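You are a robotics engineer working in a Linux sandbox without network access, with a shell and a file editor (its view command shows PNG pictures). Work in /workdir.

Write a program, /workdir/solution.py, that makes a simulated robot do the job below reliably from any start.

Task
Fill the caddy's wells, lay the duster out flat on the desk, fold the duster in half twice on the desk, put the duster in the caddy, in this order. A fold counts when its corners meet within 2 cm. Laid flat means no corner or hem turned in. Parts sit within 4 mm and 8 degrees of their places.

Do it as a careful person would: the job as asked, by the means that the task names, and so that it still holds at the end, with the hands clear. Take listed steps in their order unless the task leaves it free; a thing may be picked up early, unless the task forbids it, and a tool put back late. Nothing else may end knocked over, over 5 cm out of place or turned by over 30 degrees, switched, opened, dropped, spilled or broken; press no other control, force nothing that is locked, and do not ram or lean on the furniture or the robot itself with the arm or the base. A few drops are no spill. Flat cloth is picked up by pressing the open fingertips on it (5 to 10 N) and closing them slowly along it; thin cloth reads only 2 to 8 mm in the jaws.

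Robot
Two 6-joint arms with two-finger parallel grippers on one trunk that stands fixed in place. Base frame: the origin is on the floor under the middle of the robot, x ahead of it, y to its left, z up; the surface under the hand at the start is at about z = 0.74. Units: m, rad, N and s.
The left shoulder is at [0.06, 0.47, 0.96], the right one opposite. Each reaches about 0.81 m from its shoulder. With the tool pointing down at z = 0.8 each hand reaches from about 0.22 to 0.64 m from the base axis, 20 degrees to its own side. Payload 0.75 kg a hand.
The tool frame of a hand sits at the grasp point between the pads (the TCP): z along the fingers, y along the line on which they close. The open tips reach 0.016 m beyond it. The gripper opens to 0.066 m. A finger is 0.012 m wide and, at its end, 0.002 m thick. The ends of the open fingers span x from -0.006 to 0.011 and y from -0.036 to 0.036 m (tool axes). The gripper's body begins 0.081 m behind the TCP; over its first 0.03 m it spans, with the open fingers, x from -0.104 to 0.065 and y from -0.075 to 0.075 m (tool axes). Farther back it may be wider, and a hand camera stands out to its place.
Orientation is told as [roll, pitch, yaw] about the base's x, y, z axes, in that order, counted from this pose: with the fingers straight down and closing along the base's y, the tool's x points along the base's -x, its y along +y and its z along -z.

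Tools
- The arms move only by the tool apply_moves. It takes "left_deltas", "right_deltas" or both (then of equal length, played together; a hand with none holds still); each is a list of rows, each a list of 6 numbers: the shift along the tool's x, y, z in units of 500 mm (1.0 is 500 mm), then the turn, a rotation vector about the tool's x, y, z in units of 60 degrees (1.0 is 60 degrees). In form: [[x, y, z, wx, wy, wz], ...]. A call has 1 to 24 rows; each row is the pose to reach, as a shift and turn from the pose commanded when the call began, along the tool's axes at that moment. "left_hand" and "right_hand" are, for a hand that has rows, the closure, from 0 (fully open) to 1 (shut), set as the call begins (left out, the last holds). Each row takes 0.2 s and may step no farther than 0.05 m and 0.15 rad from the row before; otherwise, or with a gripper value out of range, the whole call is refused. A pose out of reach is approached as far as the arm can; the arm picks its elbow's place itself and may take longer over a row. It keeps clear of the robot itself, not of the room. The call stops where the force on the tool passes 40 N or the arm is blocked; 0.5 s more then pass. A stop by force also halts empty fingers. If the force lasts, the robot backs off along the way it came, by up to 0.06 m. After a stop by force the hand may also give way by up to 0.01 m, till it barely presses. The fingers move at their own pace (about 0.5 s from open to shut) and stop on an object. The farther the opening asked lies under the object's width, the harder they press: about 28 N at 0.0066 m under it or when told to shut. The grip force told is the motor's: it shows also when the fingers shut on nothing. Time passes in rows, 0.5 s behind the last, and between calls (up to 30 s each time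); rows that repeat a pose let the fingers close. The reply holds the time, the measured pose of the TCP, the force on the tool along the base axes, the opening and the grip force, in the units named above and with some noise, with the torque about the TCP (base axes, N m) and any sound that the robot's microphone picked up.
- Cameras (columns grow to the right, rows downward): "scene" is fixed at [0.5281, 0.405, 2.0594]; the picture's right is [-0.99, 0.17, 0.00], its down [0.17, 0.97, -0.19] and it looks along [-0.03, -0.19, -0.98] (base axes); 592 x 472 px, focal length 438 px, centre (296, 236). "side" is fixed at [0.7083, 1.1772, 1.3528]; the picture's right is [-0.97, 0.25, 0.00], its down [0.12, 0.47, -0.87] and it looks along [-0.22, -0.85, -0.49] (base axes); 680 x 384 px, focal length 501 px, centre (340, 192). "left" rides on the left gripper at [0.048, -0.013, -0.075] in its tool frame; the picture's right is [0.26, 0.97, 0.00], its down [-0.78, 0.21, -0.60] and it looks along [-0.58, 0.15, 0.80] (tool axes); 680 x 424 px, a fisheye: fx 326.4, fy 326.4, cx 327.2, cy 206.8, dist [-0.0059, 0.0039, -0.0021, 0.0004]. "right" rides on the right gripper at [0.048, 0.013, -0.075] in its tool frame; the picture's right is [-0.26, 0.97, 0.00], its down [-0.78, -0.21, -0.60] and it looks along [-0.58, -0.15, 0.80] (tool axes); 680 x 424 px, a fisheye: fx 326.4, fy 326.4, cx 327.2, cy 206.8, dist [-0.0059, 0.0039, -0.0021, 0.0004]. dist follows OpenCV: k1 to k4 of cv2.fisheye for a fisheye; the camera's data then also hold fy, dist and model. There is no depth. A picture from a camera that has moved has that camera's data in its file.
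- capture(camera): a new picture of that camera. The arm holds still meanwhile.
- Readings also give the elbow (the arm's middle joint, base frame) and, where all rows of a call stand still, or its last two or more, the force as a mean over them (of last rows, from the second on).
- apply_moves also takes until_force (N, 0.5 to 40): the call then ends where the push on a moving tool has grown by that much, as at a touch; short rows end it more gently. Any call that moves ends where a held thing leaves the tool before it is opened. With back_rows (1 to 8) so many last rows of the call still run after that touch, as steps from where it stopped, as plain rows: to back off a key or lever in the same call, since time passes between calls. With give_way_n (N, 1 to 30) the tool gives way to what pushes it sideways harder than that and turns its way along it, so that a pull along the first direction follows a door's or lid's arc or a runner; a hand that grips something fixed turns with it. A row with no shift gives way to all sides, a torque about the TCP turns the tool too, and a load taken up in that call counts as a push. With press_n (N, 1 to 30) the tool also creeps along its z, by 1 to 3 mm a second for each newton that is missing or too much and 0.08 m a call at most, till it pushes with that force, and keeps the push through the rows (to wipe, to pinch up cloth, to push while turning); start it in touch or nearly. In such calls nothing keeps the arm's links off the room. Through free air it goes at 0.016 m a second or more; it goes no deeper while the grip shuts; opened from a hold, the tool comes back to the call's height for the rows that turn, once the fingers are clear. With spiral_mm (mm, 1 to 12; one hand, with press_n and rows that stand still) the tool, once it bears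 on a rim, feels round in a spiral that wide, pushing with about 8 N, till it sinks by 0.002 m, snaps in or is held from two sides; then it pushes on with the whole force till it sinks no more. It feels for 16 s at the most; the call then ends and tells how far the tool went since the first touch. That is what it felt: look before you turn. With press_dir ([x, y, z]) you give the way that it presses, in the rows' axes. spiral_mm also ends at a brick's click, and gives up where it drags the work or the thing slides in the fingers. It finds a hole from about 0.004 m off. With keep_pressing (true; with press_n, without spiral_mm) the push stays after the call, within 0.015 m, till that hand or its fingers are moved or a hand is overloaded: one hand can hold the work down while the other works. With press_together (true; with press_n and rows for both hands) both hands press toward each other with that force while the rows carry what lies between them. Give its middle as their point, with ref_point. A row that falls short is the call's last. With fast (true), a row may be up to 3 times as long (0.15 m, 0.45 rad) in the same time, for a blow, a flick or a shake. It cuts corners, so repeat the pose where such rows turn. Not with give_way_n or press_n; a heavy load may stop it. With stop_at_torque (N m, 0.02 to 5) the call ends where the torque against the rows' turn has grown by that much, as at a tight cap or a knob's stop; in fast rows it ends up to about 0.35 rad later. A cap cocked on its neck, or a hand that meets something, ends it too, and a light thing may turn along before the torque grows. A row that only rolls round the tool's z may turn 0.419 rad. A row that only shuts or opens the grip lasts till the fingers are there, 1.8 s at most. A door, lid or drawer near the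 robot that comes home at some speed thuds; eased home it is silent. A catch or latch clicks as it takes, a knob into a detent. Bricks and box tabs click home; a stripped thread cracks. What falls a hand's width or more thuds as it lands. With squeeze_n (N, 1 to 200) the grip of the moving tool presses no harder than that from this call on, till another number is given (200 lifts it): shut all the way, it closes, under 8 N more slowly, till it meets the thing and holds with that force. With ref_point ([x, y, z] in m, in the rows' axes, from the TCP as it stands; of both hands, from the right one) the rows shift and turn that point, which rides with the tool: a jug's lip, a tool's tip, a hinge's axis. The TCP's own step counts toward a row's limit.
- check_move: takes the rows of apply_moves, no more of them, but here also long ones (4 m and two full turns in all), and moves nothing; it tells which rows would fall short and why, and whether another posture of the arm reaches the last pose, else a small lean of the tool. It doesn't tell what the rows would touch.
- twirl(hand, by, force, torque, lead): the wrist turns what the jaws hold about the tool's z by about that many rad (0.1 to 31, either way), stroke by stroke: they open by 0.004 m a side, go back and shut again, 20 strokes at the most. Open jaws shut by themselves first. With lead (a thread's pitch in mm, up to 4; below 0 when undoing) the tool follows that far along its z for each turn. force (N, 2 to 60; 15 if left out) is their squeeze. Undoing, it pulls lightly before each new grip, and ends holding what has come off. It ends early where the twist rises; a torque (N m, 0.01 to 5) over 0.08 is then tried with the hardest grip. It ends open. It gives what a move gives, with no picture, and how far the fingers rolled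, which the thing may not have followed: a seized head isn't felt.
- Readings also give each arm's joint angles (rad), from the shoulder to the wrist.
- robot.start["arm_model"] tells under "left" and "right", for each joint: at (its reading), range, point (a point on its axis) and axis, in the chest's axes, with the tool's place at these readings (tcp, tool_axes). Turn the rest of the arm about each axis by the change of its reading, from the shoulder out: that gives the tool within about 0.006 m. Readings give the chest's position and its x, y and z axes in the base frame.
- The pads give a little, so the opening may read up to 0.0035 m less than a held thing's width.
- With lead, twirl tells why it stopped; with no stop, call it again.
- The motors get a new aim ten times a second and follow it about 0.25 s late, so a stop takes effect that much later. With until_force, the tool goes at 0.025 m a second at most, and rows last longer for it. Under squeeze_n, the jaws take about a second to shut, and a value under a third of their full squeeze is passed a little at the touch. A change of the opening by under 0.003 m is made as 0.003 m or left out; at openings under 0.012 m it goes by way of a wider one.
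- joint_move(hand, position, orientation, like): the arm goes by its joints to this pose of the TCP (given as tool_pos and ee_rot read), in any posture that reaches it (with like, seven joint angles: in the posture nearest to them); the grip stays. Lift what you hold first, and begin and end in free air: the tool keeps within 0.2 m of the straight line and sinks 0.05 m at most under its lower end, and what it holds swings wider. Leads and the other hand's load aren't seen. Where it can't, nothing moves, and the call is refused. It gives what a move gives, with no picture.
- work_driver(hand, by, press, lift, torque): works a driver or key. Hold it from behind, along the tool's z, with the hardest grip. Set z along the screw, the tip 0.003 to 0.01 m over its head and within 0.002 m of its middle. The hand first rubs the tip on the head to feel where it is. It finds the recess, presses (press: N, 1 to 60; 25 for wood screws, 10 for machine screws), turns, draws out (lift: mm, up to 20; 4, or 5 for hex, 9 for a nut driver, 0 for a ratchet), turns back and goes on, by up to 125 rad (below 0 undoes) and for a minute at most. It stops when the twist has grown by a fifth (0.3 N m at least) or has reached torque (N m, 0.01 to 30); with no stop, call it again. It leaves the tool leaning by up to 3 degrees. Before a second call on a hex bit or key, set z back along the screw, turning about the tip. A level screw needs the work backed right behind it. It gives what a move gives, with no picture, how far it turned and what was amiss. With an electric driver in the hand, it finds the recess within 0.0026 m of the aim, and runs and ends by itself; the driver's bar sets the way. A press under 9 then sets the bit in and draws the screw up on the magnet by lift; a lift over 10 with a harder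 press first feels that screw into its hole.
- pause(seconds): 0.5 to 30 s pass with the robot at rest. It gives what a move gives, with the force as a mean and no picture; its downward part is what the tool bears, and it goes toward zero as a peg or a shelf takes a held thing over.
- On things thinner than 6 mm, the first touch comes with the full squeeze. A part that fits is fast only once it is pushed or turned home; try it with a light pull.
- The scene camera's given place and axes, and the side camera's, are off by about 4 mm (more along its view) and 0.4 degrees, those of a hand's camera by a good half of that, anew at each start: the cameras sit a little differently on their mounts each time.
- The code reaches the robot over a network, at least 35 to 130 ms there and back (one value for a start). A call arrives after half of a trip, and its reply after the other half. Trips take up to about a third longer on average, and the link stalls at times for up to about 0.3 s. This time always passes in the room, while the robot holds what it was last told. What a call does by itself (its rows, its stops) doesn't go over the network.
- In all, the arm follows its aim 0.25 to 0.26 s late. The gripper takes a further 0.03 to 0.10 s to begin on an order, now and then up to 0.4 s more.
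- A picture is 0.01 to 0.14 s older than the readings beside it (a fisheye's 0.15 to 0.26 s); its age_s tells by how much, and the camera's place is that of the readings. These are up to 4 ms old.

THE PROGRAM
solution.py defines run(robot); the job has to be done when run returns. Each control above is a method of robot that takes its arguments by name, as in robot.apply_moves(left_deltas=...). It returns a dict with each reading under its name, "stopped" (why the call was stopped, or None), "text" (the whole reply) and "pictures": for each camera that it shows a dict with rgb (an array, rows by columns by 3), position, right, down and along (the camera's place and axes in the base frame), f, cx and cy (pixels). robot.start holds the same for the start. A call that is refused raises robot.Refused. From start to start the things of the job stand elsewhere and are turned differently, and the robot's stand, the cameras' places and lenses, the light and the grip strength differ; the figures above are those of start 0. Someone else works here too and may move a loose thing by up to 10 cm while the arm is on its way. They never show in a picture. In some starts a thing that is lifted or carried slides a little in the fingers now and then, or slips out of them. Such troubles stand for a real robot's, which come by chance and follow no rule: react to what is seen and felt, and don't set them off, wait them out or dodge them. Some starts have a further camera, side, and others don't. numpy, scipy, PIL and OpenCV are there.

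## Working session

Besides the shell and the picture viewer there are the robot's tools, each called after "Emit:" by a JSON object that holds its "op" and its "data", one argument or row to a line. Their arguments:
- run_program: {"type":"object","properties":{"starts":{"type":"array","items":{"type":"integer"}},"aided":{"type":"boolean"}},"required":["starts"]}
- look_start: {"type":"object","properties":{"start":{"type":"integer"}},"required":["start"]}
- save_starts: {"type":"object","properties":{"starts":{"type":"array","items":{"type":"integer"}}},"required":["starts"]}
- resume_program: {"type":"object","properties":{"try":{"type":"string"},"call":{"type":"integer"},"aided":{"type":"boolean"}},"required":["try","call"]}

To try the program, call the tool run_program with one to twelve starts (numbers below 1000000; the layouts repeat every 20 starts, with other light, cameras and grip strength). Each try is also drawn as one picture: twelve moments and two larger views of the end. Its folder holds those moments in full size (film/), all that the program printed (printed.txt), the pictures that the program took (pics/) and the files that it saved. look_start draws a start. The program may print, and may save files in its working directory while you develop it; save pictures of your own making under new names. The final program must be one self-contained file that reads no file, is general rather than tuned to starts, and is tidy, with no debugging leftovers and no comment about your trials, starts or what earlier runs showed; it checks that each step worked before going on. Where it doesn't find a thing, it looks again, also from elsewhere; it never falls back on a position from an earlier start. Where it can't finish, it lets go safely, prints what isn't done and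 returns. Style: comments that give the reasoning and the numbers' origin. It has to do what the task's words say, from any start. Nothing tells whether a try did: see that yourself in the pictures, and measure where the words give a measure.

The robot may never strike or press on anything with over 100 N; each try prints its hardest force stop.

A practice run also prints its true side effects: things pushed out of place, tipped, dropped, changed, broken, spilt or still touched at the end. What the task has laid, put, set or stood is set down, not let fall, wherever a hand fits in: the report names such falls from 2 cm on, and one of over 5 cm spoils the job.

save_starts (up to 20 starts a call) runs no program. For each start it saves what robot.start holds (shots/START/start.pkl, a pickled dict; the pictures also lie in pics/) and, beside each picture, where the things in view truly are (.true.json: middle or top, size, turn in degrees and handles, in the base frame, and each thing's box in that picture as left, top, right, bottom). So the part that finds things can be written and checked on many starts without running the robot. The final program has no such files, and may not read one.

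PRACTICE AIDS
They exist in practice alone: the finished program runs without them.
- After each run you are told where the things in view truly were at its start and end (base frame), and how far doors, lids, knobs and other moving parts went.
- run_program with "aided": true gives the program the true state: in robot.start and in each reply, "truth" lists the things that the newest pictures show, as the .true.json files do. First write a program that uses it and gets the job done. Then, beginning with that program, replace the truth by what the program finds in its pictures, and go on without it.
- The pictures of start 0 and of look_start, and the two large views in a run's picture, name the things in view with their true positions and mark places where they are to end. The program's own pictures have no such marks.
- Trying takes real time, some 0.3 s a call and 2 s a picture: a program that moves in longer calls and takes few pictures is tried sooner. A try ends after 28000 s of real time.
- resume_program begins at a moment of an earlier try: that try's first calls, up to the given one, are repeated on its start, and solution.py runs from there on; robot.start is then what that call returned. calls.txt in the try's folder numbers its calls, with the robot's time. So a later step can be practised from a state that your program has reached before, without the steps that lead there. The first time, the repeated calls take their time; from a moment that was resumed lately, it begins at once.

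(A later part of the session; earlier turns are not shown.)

```bash
cd /workdir && cat src/78_fold.py dev/lib15.py
```

```text
# ---------------------------------------------------------------------------------------------
# Folding and stowing the duster
# ---------------------------------------------------------------------------------------------
# The end of a fold's arc, as (way still to go, height). It stays inside the circle about the
# crease, so the lower layer isn't pulled along. From its first point the corner to be met is in view.
FOLD_END = ((0.07, 0.09), (0.025, 0.05), (0, 0.022), (0, 0.008))


class Folder(Spreader):
    over, aside, at, sweep, inset, rise_by = [0.008, 0.0], [-0.005, 0.0], 0.5, 0.015, 0.015, 0.04

    def plan_first_fold(self):
        """For each hand: a pinch on the near hem, the point of the far one that it is to meet, and
        the corner there."""
        near_right, far_right, far_left, near_left = self.rectangle_seen()
        moves = []
        for arm, corner, other, goal in ((self.right, near_right, near_left, far_right),
                                         (self.left, near_left, near_right, far_left)):
            inset = self.inset * unit(other - corner)
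            pinch = self.plan_pinch(arm, [(0, corner + inset, unit(goal - corner))], 1, inset)[1]
            moves.append((pinch, goal + inset, goal))
        return moves if all(move[0] for move in moves) else None

    def plan_second_fold(self):
        """One hand takes the middle of the left end to the right one; only it reaches both."""
        near_right, far_right, far_left, near_left = self.rectangle_seen()
        edge, goal = far_left + self.at * (near_left - far_left), far_right + self.at * (near_right - far_right)
        pinch = self.plan_pinch(self.left, [(0, edge, unit(goal - edge))], 2, far_left - near_left)[1]
        return [(pinch, goal, far_right)] if pinch else None

    def fold(self, moves, layers):
        """Tells whether the cloth was laid over."""
        pinches, goals, corners = zip(*moves)
        arms = [pinch.arm for pinch in pinches]
        if not self.take(*pinches):
            return False
        if layers == 1:     # the far hem is out of reach: lifting high draws it nearer
            rise, drawn = ((0, 0.03), (0, 0.16), (0, 0.1)), 0.09
        else:               # the closing fingers have drawn the cloth by half their opening
            rise, drawn = ((0.008, 0.03), (0.05, 0.09), (0.125, 0.115)), 0.018
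        starts = [key_of(arm.pose) for arm in arms]
        shifts = [-drawn * pinch.inward for pinch in pinches]

        def keys(first, last):
            found = {}
            for pinch, goal, start, shift in zip(pinches, goals, starts, shifts):
                way = pinch.inward
                end = (goal + shift + (self.over[layers - 1] - pinch.depth) * way
                       + self.aside[layers - 1] * left_of(way))
                marks = [(start[:2] + gone * way, height) for gone, height in first]
                marks += [(end - to_go * way, height) for to_go, height in last]
                found[pinch.arm] = [[*xy, height + (layers - 1) * 2 * LAYER, start[3]] for xy, height in marks]
            return found

        done = self.lead(keys(rise, FOLD_END[:1]), rest=2)
        for k, arm in enumerate(arms if done else []):
            shift = self.look_closely(arm, [corners[k] + 0.01 * unit(self.cloth.middle - corners[k])], shifts[k], 0.045)
            self.saw(shifts[k], shift)
            shifts[k] = shifts[k] if shift is None else shift
        if done and self.lead(keys((), FOLD_END[1:]), 0.015):
            self.laid()
            self.let_go(arms, self.sweep * pinches[0].inward, self.rise_by)
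            return True
        self.give_up(arms)
        return False

    def saw(self, *args):
        pass

    def laid(self):
        pass

    stow_at = 0.35

    def plan_stow(self):
        """The right hand takes all four layers by the right hems. It lets the opposite edge down in
        the tray and draws the hems away from it, along one of the tray's axes."""
        arm, corners = self.right, self.rectangle_seen()
        inward = left_of(unit(corners[1] - corners[0]))
        _, pinch = self.plan_pinch(arm, [(0, corners[1] + self.stow_at * (corners[0] - corners[1]), inward)], 4)
        if pinch is None:
            return None
        best, solids = (np.inf, None), self.others() + [STAND]
        middle = carry(on_desk(self.survey.caddy), [*TRAY_MIDDLE, 0])[:2]
        for way in self.survey.caddy[2] + np.arange(4) * np.pi / 2:
            spin = way - heading(inward)
            yaw = key_of(pinch.hand(0))[3] + spin
            end = middle + about_z(spin)[:2, :2] @ (pinch.edge + pinch.depth * inward - corners.mean(0))
            keys = [[*(end + toward(way) * along), height, yaw]
                    for along, height in ((0.1, 0.19), (0.1, 0.14), (0.06, 0.09), (0.015, 0.04), (0, 0.025))]
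            start = hand_at(np.r_[keys[0], 0, 0])
            ways = self.cloth_ways({arm: keys}, {arm: start}, 0.02)
            if ways:
                room = clearance(hand_points(0.04), ways[arm][3:], solids)
                last = ways[arm][-1]
                cost = np.arccos(-last[2, 2]) + 0.3 * np.arccos(-ways[arm][2][2, 2]) + max(0.03 - room, 0) * 40 + 0.1 * arm.solve(last)[5] ** 2
                if room > 0.008 and cost < best[0] and abs(wrap(yaw - heading(end - arm.shoulder[:2]))) < 2.6:
                    best = cost, (pinch, keys, way)
        return best[1]

    def stow(self, plan):
        pinch, keys, way = plan
        arm = pinch.arm
        if not self.take(pinch):
            return False
        x, y, _, yaw = key_of(arm.pose)[:4]
        inward = 0.04 * pinch.inward
        high = 0.29                         # its lower edge then passes over the bottle
        if self.lead({arm: [[x, y, 0.03, yaw], [*([x, y] + inward), 0.12, yaw], [*([x, y] + inward), high, yaw],
                            [*keys[0][:2], high, keys[0][3]], keys[0]]}, 0.03, rest=3):
            self.laid()
            if self.lead({arm: keys[1:]}, 0.015):
                self.laid()
                self.let_go([arm])
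                return True
        self.give_up([arm])
        return False


class Ridge(Pinch):
    def __init__(self, arm, point, across, opening, yaw, lean, marks):
        self.arm, self.edge, self.inward, self.yaw, self.lean = arm, point, across, yaw, lean
        self.opening, self.depth, self.roll, self.marks, self.shift = opening, opening / 2, 0.0, marks, np.zeros(2)
class F(Tr, Folder):
    cams = ('side', 'scene')
    def ridge(self, arm, point, across, ahead, opening, marks, lean0=0):
        yaw = heading(left_of(across) * np.sign(left_of(across) @ ahead))
        for lean in np.arange(lean0, .8, .05):
            p = Ridge(arm, point, across, opening, yaw, lean, marks)
            if p.in_reach(): return p
    def rel(self, fresh=True):
        if fresh: LOG.capture(camera='scene')
        k = K()[self.I]; return mm(*(k - k.mean(0)))
    def drape(self, ps, way, end, roll, high=.17):
        if not self.take(*ps): return False
        arms = [p.arm for p in ps]; starts = {a: key_of(a.pose) for a in arms}; mid = np.mean([s[:2] for s in starts.values()], 0)
        def keys(*marks):
            return {a: [[*(end - way * to_go + left_of(way) * (left_of(way) @ (s[:2] - mid))), h, s[3], *(left_of(way) * r * roll + s[4:] * (len(arms) > 1))] for to_go, h, r in marks] for a, s in starts.items()}
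        up = keys((.2, high, 0))
        for a in arms: up[a] = [starts[a] + [0, 0, .03, 0, 0, 0], starts[a] + [0, 0, high, 0, 0, 0]] + up[a]
        if self.lead(up, .025, rest=3):
            self.laid(); self.note('hang', mm(K()[self.I, 2] - DESK_Z), mm((K()[self.I, :2] - np.mean([key_of(a.pose)[:2] for a in arms], 0)) @ way))
            if self.lead(keys((.12, .125, .3), (.04, .05, 1), (0, .018, 1)), .02):
                self.laid(); self.note('held', self.rel(False)); self.slip_out(arms, way, roll); return True
        self.give_up(arms); return False
    def slip_out(self, arms, way, roll):
        self.body.grip({a: min(a.width + .02, .066) for a in arms})
        k = {a: [np.r_[key_of(a.pose)] + [*(way * d), h, 0, 0, 0] for d, h in ((.04 * np.sin(roll) + .01, .03), (.06 * np.sin(roll) + .01, .08))] for a in arms}
        self.body.follow(self.cloth_ways(k, {a: a.pose for a in arms}, .02))
    def flip(self, at, roll, over=0., aside=0., depth=.032, ahead=1):
        nr, fr, fl, nl = self.rectangle_seen(); edge, goal = fl + at * (nl - fl), fr + at * (nr - fr); way = unit(goal - edge)
        Pinch.DEPTHS[2] = depth; p = self.plan_pinch(self.left, [(0, edge, way)], 2, ahead * (fl - nl))[1]; a = p.arm
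        if not self.take(p): return False
        s = key_of(a.pose); end = goal + (over - .018 - depth) * way + aside * left_of(way)
        def key(xy, h, r): return [*xy, h + .009, s[3], *(left_of(way) * r * roll)]
        self.lead({a: [key(s[:2] + g * way, h, 0) for g, h in ((0.008, 0.03), (0.05, 0.09), (0.125, 0.115))] + [key(end - .07 * way, .09, .6)]}, rest=2); self.laid()
        self.lead({a: [key(end - g * way, h, 1) for g, h in ((0.025, 0.05), (0, 0.022), (0, 0.01))]}, .015); self.laid(); self.note('held', self.rel(False))
        self.slip_out([a], way, roll); return True
    def index(self):
        k = K(); s = np.argsort(k[:, 1]); r, l = s[:2], s[2:]; r = r[np.argsort(k[r, 2])]; l = l[np.argsort(-k[l, 2])]; self.I = [*r, *l]   # L1 L2 L3 L4 for a fold to the right
    def peek(self, corner, yaw=.6):
        self.body.grip({self.left: FULL_OPENING}); self.look(self.left, np.r_[corner, DESK_Z], 0.04, 0.17, yaw, 2)
    def stow2(self, side, depth, roll, at=.5, slant=0.):
        arm, c = self.right, self.rectangle_seen(); a, b = c[side], c[(side + 1) % 4]     # 0 right, 1 far, 2 left, 3 near
        inward = toward(heading(left_of(b - a)) + slant); Pinch.DEPTHS[4] = depth
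        _, pinch = self.plan_pinch(arm, [(0, a + at * (b - a), inward)], 4)
        best, solids = (np.inf, None), self.others() + [STAND]
        middle = carry(on_desk(self.survey.caddy), [*TRAY_MIDDLE, 0])[:2]
        for way in self.survey.caddy[2] + slant + np.arange(4) * np.pi / 2:
            spin = way - heading(inward); yaw = key_of(pinch.hand(0))[3] + spin
            end = middle + about_z(spin)[:2, :2] @ (pinch.edge + pinch.depth * inward - c.mean(0))
            keys = [[*(end + toward(way) * along), height, yaw, *(-left_of(toward(way)) * roll * r)]
                    for along, height, r in (((0.14, 0.19, 0), (0.13, 0.14, 0), (0.08, 0.1, .3), (0.02, 0.05, 1), (0, 0.025, 1)) if not slant else ((0.17, 0.235, 0), (0.165, 0.19, 0), (0.1, 0.13, .3), (0.025, 0.055, 1), (0, 0.025, 1)))]
            start = hand_at(np.r_[keys[0]])
            ways = self.cloth_ways({arm: keys}, {arm: start}, 0.02)
            if ways:
                room = clearance(hand_points(0.04), ways[arm][3:], solids); last = ways[arm][-1]
                cost = gap(last, hand_at(np.r_[keys[-1]]))[1] + 0.3 * np.arccos(-ways[arm][2][2, 2]) + max(0.03 - room, 0) * 40 + 0.1 * arm.solve(last)[5] ** 2
                if room > 0.008 and cost < best[0] and abs(wrap(yaw - heading(end - arm.shoulder[:2]))) < 2.6: best = cost, (keys, way)
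        keys, way = best[1]; self.note('way %d' % np.degrees(wrap(way)))
        if not self.take(pinch): return False
        self.laid(); self.note('pinched', self.rel(False))
        x, y, _, yaw = key_of(arm.pose)[:4]; inw = 0.05 * pinch.inward
        if self.lead({arm: [[x, y, 0.03, yaw], [*([x, y] + inw), 0.12, yaw], [*([x, y] + inw), .29, yaw], [*keys[0][:2], .29, keys[0][3]], keys[0]]}, 0.03, rest=3):
            self.laid(); self.note('hang', self.rel(False))
            if self.lead({arm: keys[1:]}, 0.015):
                self.laid(); self.slip_out([arm], -toward(way), roll); return True
        self.give_up([arm]); return False
    def pairs(self):
        k = K()[self.I, :2]; return 'pairs ' + mm([norm(k[a] - k[b]) for a, b in ((0, 1), (1, 2), (2, 3), (3, 0), (0, 2), (1, 3))])
```

```bash
cd /workdir && cat src/45_outline.py src/47_things.py src/50_worker.py
```

```text
# ---------------------------------------------------------------------------------------------
# The duster's outline
# ---------------------------------------------------------------------------------------------
DUSTER_SIDE = 0.313                         # measured on the cloth lying flat
LAYER = 0.0045                              # how much each layer adds to a pile of it


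def left_of(direction):
    return np.array([-direction[1], direction[0]])


def cloth_map(shot, plan, z):
    """Seen from above: 1 on cloth, -1 beside it, 0 where the picture doesn't tell.

    From above, nothing else has patches as yellow as 0.45, though the cloth's ridges may be as
    pale as 0.33; a pixel that is half desk has about 0.24. A hand's flat view pales it to 0.26.
    """
    if shot.arm:
        cloth = np.clip((shot.yellow - 0.19) / 0.07, -1, 1)
    else:
        core = cv2.dilate((shot.yellow > 0.45).astype(np.uint8), disc(4))
        cloth = np.clip((shot.yellow * core - 0.24) / 0.1, -1, 1)
    return plan.view(shot, np.where(shot.hidden, 0, cloth).astype(np.float32), z)


class Tip:
    """A place where the outline juts out, as it does at a corner of the cloth."""

    def __init__(self, outline, index):
        self.index, self.xy = index, outline.points[index]
        near, far = (outline.points[(index + np.array([k, -k])) % len(outline.points)] - self.xy
                     for k in (12, 26))     # the outline has a point every 2 mm
        self.inward = unit(unit(near).sum(0))
        self.angle, wide = (np.arccos(unit(arms[0]) @ unit(arms[1])) for arms in (near, far))
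        around = outline.inside & (norm(outline.plan.xy - self.xy) < 0.05)
        shade = outline.light[around]
        # A free corner is square, near its tip and farther in, and no pleat shades it.
        self.flaw = (abs(self.angle - np.pi / 2) + abs(wide - np.pi / 2)
                     + (3 * shade.std() / shade.mean() if len(shade) > 20 else 1))


class Outline:
    """The duster as the scene camera shows it."""

    def __init__(self, shot, z=DESK_Z + LAYER):
        self.shot, self.z = shot, z
        self.plan = Plan((0.1, -0.75), (1.0, 0.95), 0.002)
        mask = (cloth_map(shot, self.plan, z) > 0).astype(np.uint8)
        mask = cv2.morphologyEx(mask, cv2.MORPH_CLOSE, disc(3))     # over gleams on its ridges
        patches = blobs(mask, 0.005 / self.plan.cell ** 2)
        self.found = bool(patches)
        if not patches:
            return
        mask = patches[0].astype(np.uint8)
        border = max(cv2.findContours(mask, cv2.RETR_EXTERNAL, cv2.CHAIN_APPROX_NONE)[0], key=len)
        self.inside = cv2.erode(mask, disc(3)) > 0
        self.light = self.plan.view(shot, shot.light, z)
        self.middle, self.area = self.plan.xy[mask > 0].mean(0), mask.sum() * self.plan.cell ** 2
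        points = self.plan.place(border[:, 0])
        points = sum(np.roll(points, k, 0) for k in (-1, 0, 1)) / 3
        if cv2.contourArea(points.astype(np.float32), True) < 0:
            points = points[::-1]           # anticlockwise: the cloth lies to the left
        points = np.vstack([points, points[:1]])
        way = np.r_[0, np.cumsum(norm(np.diff(points, axis=0)))]
        self.points = np.c_[tuple(np.interp(np.arange(0, way[-1], 0.002), way, c) for c in points.T)]
        back, ahead = (unit(np.roll(self.points, k, 0) - self.points) for k in (10, -10))
        bend = np.pi - np.arctan2(ahead[:, 0] * back[:, 1] - ahead[:, 1] * back[:, 0],
                                  (ahead * back).sum(1)) % (2 * np.pi)
        most = np.max([np.roll(bend, k) for k in range(-10, 11)], axis=0)
        peaks = np.flatnonzero((bend == most) & (bend > 0.8))
        self.tips = [Tip(self, k) for k in peaks[np.diff(peaks, prepend=-99) > 10]]

    def bulge(self, a, b):
        """How far the outline from one tip on to another swerves outward and inward."""
        count = (b.index - a.index) % len(self.points)
        across = (np.roll(self.points, -a.index, 0)[:count + 1] - a.xy) @ left_of(unit(b.xy - a.xy))
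        return -across.min(), across.max()

    def quadrangle(self):
        """The corners (anticlockwise) of four lines fitted to the outline, and for each how far
        the cloth falls short of it."""
        corners = cv2.boxPoints(cv2.minAreaRect(self.points.astype(np.float32)))
        corners = corners[np.argsort([heading(corner - self.middle) for corner in corners])]
        for _ in range(2):
            lines = []
            for a, b in zip(corners, np.roll(corners, -1, 0)):
                along = (self.points - a) @ (b - a) / norm(b - a) ** 2
                across = (self.points - a) @ left_of(unit(b - a))
                side = self.points[(np.abs(along - 0.5) < 0.4) & (np.abs(across) < 0.035)]
                if len(side) < 15:
                    return None, None
                fit = cv2.fitLine(side.astype(np.float32), cv2.DIST_HUBER, 0.002, 0.01, 0.01).ravel()
                lines.append(np.r_[left_of(fit), left_of(fit) @ fit[2:]])
            corners = np.array([np.linalg.lstsq(pair[:, :2], pair[:, 2], rcond=None)[0]
                                for pair in np.stack([np.roll(lines, 1, 0), lines], 1)])
        return corners, norm(self.points[:, None] - corners).min(0)

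    def shift_seen(self, shot, desk, place, guess=(0, 0), reach=0.02):
        """How far from here a hand's picture shows the piece of outline around a place, or None
        if it shows nothing like it within reach of the guess."""
        cells, spare = 35, int(reach / 0.001)
        here, there = (Plan(middle - half * 0.001, middle + (half + 0.5) * 0.001, 0.001)
                       for middle, half in ((place, cells), (place + guess, cells + spare)))
        pattern = cloth_map(self.shot, here, self.z) * disc(cells)
        seen = cloth_map(shot, there, self.z) * (desk_margin(desk, there.xy) > 0)   # wood is yellow too
        told = cv2.matchTemplate(np.abs(seen), np.abs(pattern), cv2.TM_CCORR)
        match = cv2.matchTemplate(seen, pattern, cv2.TM_CCORR) / np.maximum(told, 0.25 * pattern.size)
        shifts = there.xy[cells:-cells, cells:-cells] - place
        # Along a straight hem all shifts fit alike; the one nearest to the guess is taken.
        best = np.unravel_index((match - 0.024 * (norm(shifts - guess) / reach) ** 2).argmax(), match.shape)
        return shifts[best] if match[best] > 0.72 else None


# ---------------------------------------------------------------------------------------------
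# The four things that go into the wells
# ---------------------------------------------------------------------------------------------
def turned(*profile):
    """Points on a body of revolution with this profile of (radius, height)."""
    return np.array([[*(radius * toward(angle)), z] for radius, z in profile
                     for angle in np.linspace(0, 2 * np.pi, 48, endpoint=False)])


def block(size):
    return lattice(np.multiply(size, (-0.5, -0.5, 0)), np.multiply(size, (0.5, 0.5, 1)), 1.0)


def silhouette(points, eye, count=60):
    """The outline of a convex body seen from eye, as an edge with normals pointing inward."""
    middle = points.mean(0)
    axes = np.linalg.svd((middle - eye)[None])[2]
    seen = (points - eye) @ axes.T
    flat = (seen[:, 1:] / np.abs(seen[:, :1])).astype(np.float32)
    hull = cv2.convexHull(flat, returnPoints=False)[:, 0]
    hull = np.r_[hull, hull[0]]
    way = np.r_[0, np.cumsum(norm(np.diff(flat[hull], axis=0)))]
    marks = (np.arange(count) + 0.5) / count * way[-1]
    on = np.c_[tuple(np.interp(marks, way, column) for column in points[hull].T)]
    return on, unit(np.diff(points[hull], axis=0))[np.searchsorted(way, marks) - 1], unit(middle - on)


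def likeness(shot, colour):
    """An image that is about 1 on this colour and about 0 on the desk, the caddy and the others.

    Measured as (teal, yellow): blue (0.17, -0.22), tan (-0.11, 0.2), the sponge's pink
    (-0.21, -0.07) and green (0.24, 0.15), the caddy (0.24, 0), the duster (-0.08, 0.45).
    """
    teal, yellow = shot.teal, shot.yellow
    if colour == "blue":
        image = np.minimum(-yellow, 2 * teal) / 0.2
    elif colour == "tan":
        image = np.minimum(yellow / 0.2, 1.5 - teal / 0.1)
    elif colour == "sponge":
        image = np.maximum(np.minimum(-teal, 0.1 - yellow) / 0.2, np.minimum(teal, yellow) / 0.12)
        image = cv2.morphologyEx(image, cv2.MORPH_CLOSE, disc(3))   # the seam between the colours
    elif colour == "grey":                  # without hue, and 15 to 50 % darker than the desk
        image = np.clip((1.05 - shot.light) / 0.4, 0, 1.5) * np.clip(1.2 - np.hypot(teal, yellow) / 0.15, 0, 1)
    else:
        image = shot.white * 1.5            # white: told from the desk only by its shadow
    return np.clip(image, 0, 1.5).astype(np.float32)


class Thing(Solid):
    """Parts are (colour, points of a convex body), the one that is easiest to find first."""

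    def __init__(self, name, size, hold, parts=None, colour=None):
        super().__init__(None, size, parts is not None)
        self.name, self.hold = name, hold   # hold: how high above its foot it is gripped
        self.parts = parts or [(colour, block(size))]
        self.points = np.vstack([points for _, points in self.parts])
        self.squash = np.ones(3)
        self.in_well = self.at_rest = False
        self.held = self.held_width = None  # its pose in the tool's frame, and the opening on it

    def outlines(self, where, eye):
        return [silhouette(carry(where, points * self.squash), eye) for _, points in self.parts]

    def open_outlines(self, where, shot):
        """Its parts' outlines, without what runs over another part or is down in the well."""
        edges = self.outlines(where, shot.pose[:3, 3])
        rings = [shot.project(points).astype(np.float32) for points, _, _ in edges]
        for k, (colour, _) in enumerate(self.parts):
            shows = edges[k][0][:, 2] > (RIM_Z + 0.002 if self.in_well else 0)
            if len(edges) == 2 and colour != "blue":
                shows &= [cv2.pointPolygonTest(rings[1 - k], pixel.tolist(), True) < -1
                          for pixel in rings[k]]
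            edges[k] = tuple(part[shows] for part in edges[k])
        return edges

    def filling(self, where):
        return carry(where, lattice(self.size * (-0.5, -0.5, 0), self.size * (0.5, 0.5, 1), 0.015)
                     if not self.is_round else self.points[::4])

    def rests(self):
        """The ways in which it can stand or lie on a level top, standing first."""
        tips = [np.eye(3), about_y(np.pi / 2)] + [turn([np.pi / 2, 0, 0])] * (not self.is_round)
        for k, tip in enumerate(tips):
            yaws = np.arange(0, 2 * np.pi if self.is_round else np.pi, np.pi / 16)
            for yaw in yaws[:1] if self.is_round and k == 0 else yaws:
                axes = about_z(yaw) @ tip
                yield pose(-UP * (self.points @ axes[2]).min(), axes), k == 0

    def spots(self, shot, desk):
        """Where the scene camera sees patches of its colour on the desk, the likeliest first."""
        colour, points = self.parts[0]
        z = DESK_Z + points[:, 2].mean()
        plan = Plan(desk[:2] - DESK_SIZE / 2 - 0.03, desk[:2] + DESK_SIZE / 2 + 0.03, 0.003)
        if colour == "grey":
            # Shadows are grey, too, but they lie beside something dark or coloured. In the caddy
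            # it shows as a gap in the teal.
            plain = (np.hypot(shot.teal, shot.yellow) < 0.04).astype(np.uint8)
            dark = cv2.morphologyEx(shot.white, cv2.MORPH_BLACKHAT, disc(11)) / 0.2
            image = np.maximum(np.minimum(dark, 1) * cv2.erode(plain, disc(3)), cv2.morphologyEx(
                cv2.morphologyEx(plain, cv2.MORPH_OPEN, disc(3)), cv2.MORPH_TOPHAT, disc(14))
                * (cv2.blur(shot.teal, (31, 31)) > 0.13))
        else:
            image = likeness(shot, colour)
        counts = (shot.hidden == 0) & (cv2.dilate(shot.yellow, disc(6)) < 0.38)
        if colour in ("grey", "tan"):       # as are the steel table and the floor
            rows, columns = np.indices(image.shape)
            behind = shot.on_plane(np.dstack([columns, rows]), DESK_Z)[..., :2]
            counts &= (np.abs(behind - desk[:2]) < DESK_SIZE / 2 - 0.008).all(-1)
        image = cv2.GaussianBlur(plan.view(shot, (image * counts).astype(np.float32), z), (0, 0), 3)
        found = []
        while image.max() > 0.15 and len(found) < 4:
            near = norm(plan.xy - plan.xy[np.unravel_index(image.argmax(), image.shape)]) < 0.04
            found.append(np.r_[plan.xy[near & (image > 0.6 * image.max())].mean(0), z])
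            image[near] = 0
        return found

    def search(self, shot, point, floor, reach=0.03):
        """Try all rests on a top at height floor, at all shifts about the sight line to a point."""
        tries = []
        images = [np.minimum(likeness(shot, colour), 1) for colour, _ in self.parts]
        shifts = lattice((-reach, -reach, 0), (reach, reach, 0), 0.003)
        for rest, stands in self.rests():
            key = carry(rest, self.parts[0][1].mean(0))
            where = shifted(rest, np.r_[point[:2] - key[:2], floor])
            score = np.zeros(len(shifts))
            for image, (points, _, inward) in zip(images, self.open_outlines(where, shot)):
                if not len(points):
                    continue
                places = points[::2] + shifts[:, None]
                inside, outside = (shot.project(places + side * inward[::2]) for side in (0.003, -0.003))
                rise = np.clip(sample(image, inside) - sample(image, outside), -0.2, 0.4)
                score += np.where(sample(shot.hidden, outside, 1, nearest=True), 0.05, rise).sum(1)
            tries.append((score.max(), shifted(where, shifts[score.argmax()]), stands))
        tries.sort(key=lambda entry: -entry[0])
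        tries = [entry for entry in tries if entry[2]][:6] + [entry for entry in tries if not entry[2]][:6]
        fits = [(*self.fit_resting(shot, where, 6), stands) for _, where, stands in tries]
        return max(fits, key=lambda fit: fit[1] + 0.05 * fit[2])[:2]

    def fit_resting(self, shot, where, reach):
        middle = pose(carry(where, UP * self.size[2] / 2))
        return self.fit(shot, where, middle, (0.01, 0.01, 0.001, 0.002, 0.002, 0.3), reach)

    def fit(self, shot, where, pivot, spread, reach, least=0.07):
        """Fit a pose to the picture, shifting and turning it by about spread in the pivot's axes.

        Gives the pose and the share of the outline in view that the picture bears out.
        """
        images = [likeness(shot, colour) for colour, _ in self.parts]
        change, stiff = np.zeros(6), np.diag(1 / np.square(spread))
        spans = [span for span in (30, 20, 12, 6, 4, 3) if span <= reach]
        for span in spans[:1] + spans + spans[-1:]:
            moved = pivot @ nudge(change) @ inverse(pivot) @ where
            found, shares = [], []
            for image, edge in zip(images, self.open_outlines(moved, shot)):
                if not len(edge[0]):
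                    continue
                good, pixels, across = shot.crossings(image, edge, span, least)
                found.append((edge[0][good], pixels[good], across[good]))
                shares.append(good.sum() / max(shot.shows(edge[0]).sum(), 20))
            points, pixels, across = joined(found)
            if len(points) < 8:
                return where, 0.0
            local = carry(inverse(pivot @ nudge(change)), points)
            misfits = [((shot.project(carry(pivot @ nudge(change + step), local)) - pixels) * across).sum(1)
                       for step in np.vstack([np.zeros(6), 1e-5 * np.eye(6)])]
            misfit, slope = misfits[0], (np.array(misfits[1:]) - misfits[0]).T / 1e-5
            step = np.zeros(6)
            for _ in range(4):              # weighted as in Survey.fit
                weight = 1 / (1 + ((misfit + slope @ step) / (span / 3)) ** 2) / 1.5 ** 2
                step = -np.linalg.solve(stiff + slope.T @ (slope * weight[:, None]),
                                        slope.T @ (weight * misfit) + stiff @ change)
            change = change + step
        return pivot @ nudge(change) @ inverse(pivot) @ where, 0.7 * shares[0] + 0.3 * shares[-1]


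def the_things():
    """Their measures were taken from close pictures. The short ones come first, so that the
    hand doesn't have to work beside the tall ones."""
    return [Thing("pumice block", (0.0254, 0.0454, 0.07), 0.058, colour="grey"),
            Thing("pot brush", (0.05, 0.05, 0.073), 0.059,
                  [("tan", turned((0.0255, 0), (0.0252, 0.032), (0.014, 0.043))),
                   ("tan", turned((0.012, 0.042), (0.0163, 0.052), (0.0163, 0.066), (0.009, 0.0735)))]),
            Thing("dry sponge", (0.03, 0.055, 0.085), 0.066, colour="sponge"),
            Thing("polish bottle", (0.038, 0.038, 0.114), 0.072,
                  [("blue", turned((0.012, 0.097), (0.012, 0.114))),
                   ("white", turned((0.018, 0), (0.019, 0.002), (0.019, 0.084), (0.017, 0.09), (0.011, 0.097)))])]


# ---------------------------------------------------------------------------------------------
# Getting about and looking
# ---------------------------------------------------------------------------------------------
CLEAR_Z = 0.93                              # empty fingers pass over the tallest thing (0.86) here


class Worker:
    def __init__(self, robot):
        self.body = Body(robot)
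        self.survey = Survey(self.body)
        self.left, self.right = self.body.arms
        self.things = the_things()
        self.cloth = None                   # the duster's outline, as last seen

    def well(self, thing):
        """The pose that a thing has in its well."""
        return on_desk(self.survey.caddy) @ pose([*WELLS[thing.name][0], CADDY_FLOOR])

    def others(self, but=None):
        """The things whose places are known; those in wells go with the caddy."""
        for thing in self.things:
            if thing.in_well and thing is not but:
                thing.pose = self.well(thing)
        return [thing for thing in self.things if thing is not but and thing.pose is not None]

    def obstacles(self, but=None):
        return self.others(but) + [STAND, Solid(on_desk(self.survey.caddy), CADDY_SIZE)]

    def rise(self, arm, z=CLEAR_Z):
        target = arm.over(arm.pose, z)
        if arm.pose[2, 3] < z - 0.015 and target is not None:
            self.body.go({arm: target}, step=0.04)

    def travel(self, arm, target):
        """Take an empty hand to a pose, over everything on the desk."""
        over = arm.over(target, CLEAR_Z)
        self.rise(arm)
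        self.body.swing(arm, target if over is None else over)
        self.body.go({arm: target}, rest=1)

    def park(self, *arms):
        """Fold the arms over the stand, where they hide nothing from the scene camera."""
        for arm in arms:
            home = pose([0.13, 0.23 * arm.side, 1.08], tool_axes(-2.2 * arm.side))
            if gap(arm.pose, home)[0] > 0.05:
                self.rise(arm, 1.0)
                self.body.swing(arm, home)

    def gaze(self, arm, eye, target, yaw):
        """The tool pose that has its camera at eye and shows target just above the fingers."""
        axes = tool_axes(yaw)
        free_view = axes @ unit(np.array([-0.3, 0.08 * arm.side, 0.95]))
        sight = unit(np.asarray(target) - eye)
        axes = turn(unit(np.cross(free_view, sight)) * np.arccos(free_view @ sight)) @ axes
        return pose(eye - axes @ self.survey.mounts[arm][:3, 3], axes)

    def look(self, arm, target, back, height, yaw, reach=12, with_caddy=False):
        """Take a picture of a point with a hand's camera, from so far back toward the shoulder
        (more, if the arm needs it) and so high over it. Yaw counts from the arm's own heading."""
        out = heading(np.asarray(target) - arm.shoulder)
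        for more in np.arange(0, 0.7, 0.02):
            eye = target + np.r_[-(back + more) * toward(out), height]
            view = self.gaze(arm, eye, target, out + yaw)
            if arm.reaches(view):
                break
        self.travel(arm, view)
        shot = self.survey.shoot(arm)
        shot.hide(self.others())
        shot.fitted = self.survey.fit(shot, reach, with_caddy)
        return shot

    def see_caddy(self, arm, doubt):
        """Take a hand's picture and fit the caddy to it, which may be off by about doubt."""
        shot = self.survey.shoot(arm)
        shot.hide(self.others())
        self.survey.loosen(doubt)
        shot.fitted = any(self.survey.fit(shot, reach) for reach in (12, 30))
        return shot

    def overview(self):
        """With the arms out of the way, see where the caddy and the duster are now."""
        self.park(self.left, self.right)
        shot = self.survey.shoot()
        shot.hide([thing for thing in self.others() if thing.in_well])
        self.survey.loosen(0.003)
        if not self.survey.fit(shot, 6):
            self.find_caddy()
        shot.hide([])
        self.cloth = Outline(shot)
        return shot

    def find_caddy(self):
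        """Find the caddy anew, with nothing taken for granted about its place."""
        self.park(self.left, self.right)
        for _ in range(3):
            if self.survey.find_caddy(self.survey.shoot()):
                return
        raise Trouble("the caddy isn't to be seen")

    def calibrate(self):
        """Show the caddy and the desk's edges to each hand from postures that differ in all joints."""
        self.park(self.left, self.right)
        self.survey.find_desk(self.survey.shoot())
        self.find_caddy()
        views = {self.right: ((0.12, 0.36, 0.0), (0.05, 0.3, 1.0), (0.28, 0.27, -0.2), (0.05, 0.3, -1.0)),
                 self.left: ((0.25, 0.38, 0.0), (0.3, 0.27, -0.5), (0.2, 0.3, 0.7))}
        for arm, looks in views.items():
            fitted = 0
            for back, height, yaw in looks:
                middle = np.r_[self.survey.caddy[:2], DESK_Z + CADDY_SIZE[2]]
                fitted += self.look(arm, middle, back, height, yaw, 20 if fitted else 45, True).fitted
            if fitted < 2:
                raise Trouble(f"the {arm.name} hand's camera doesn't make out the caddy")
            if arm is self.left:            # its own part of the desk, too
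                corner = carry(on_desk(self.survey.desk), DESK_CORNERS[3] + [0.15, -0.15, 0])
                self.look(arm, np.maximum(corner, [0.4, 0.45, 0]), 0.0, 0.36, 1.4, 20)
            self.park(arm)
```

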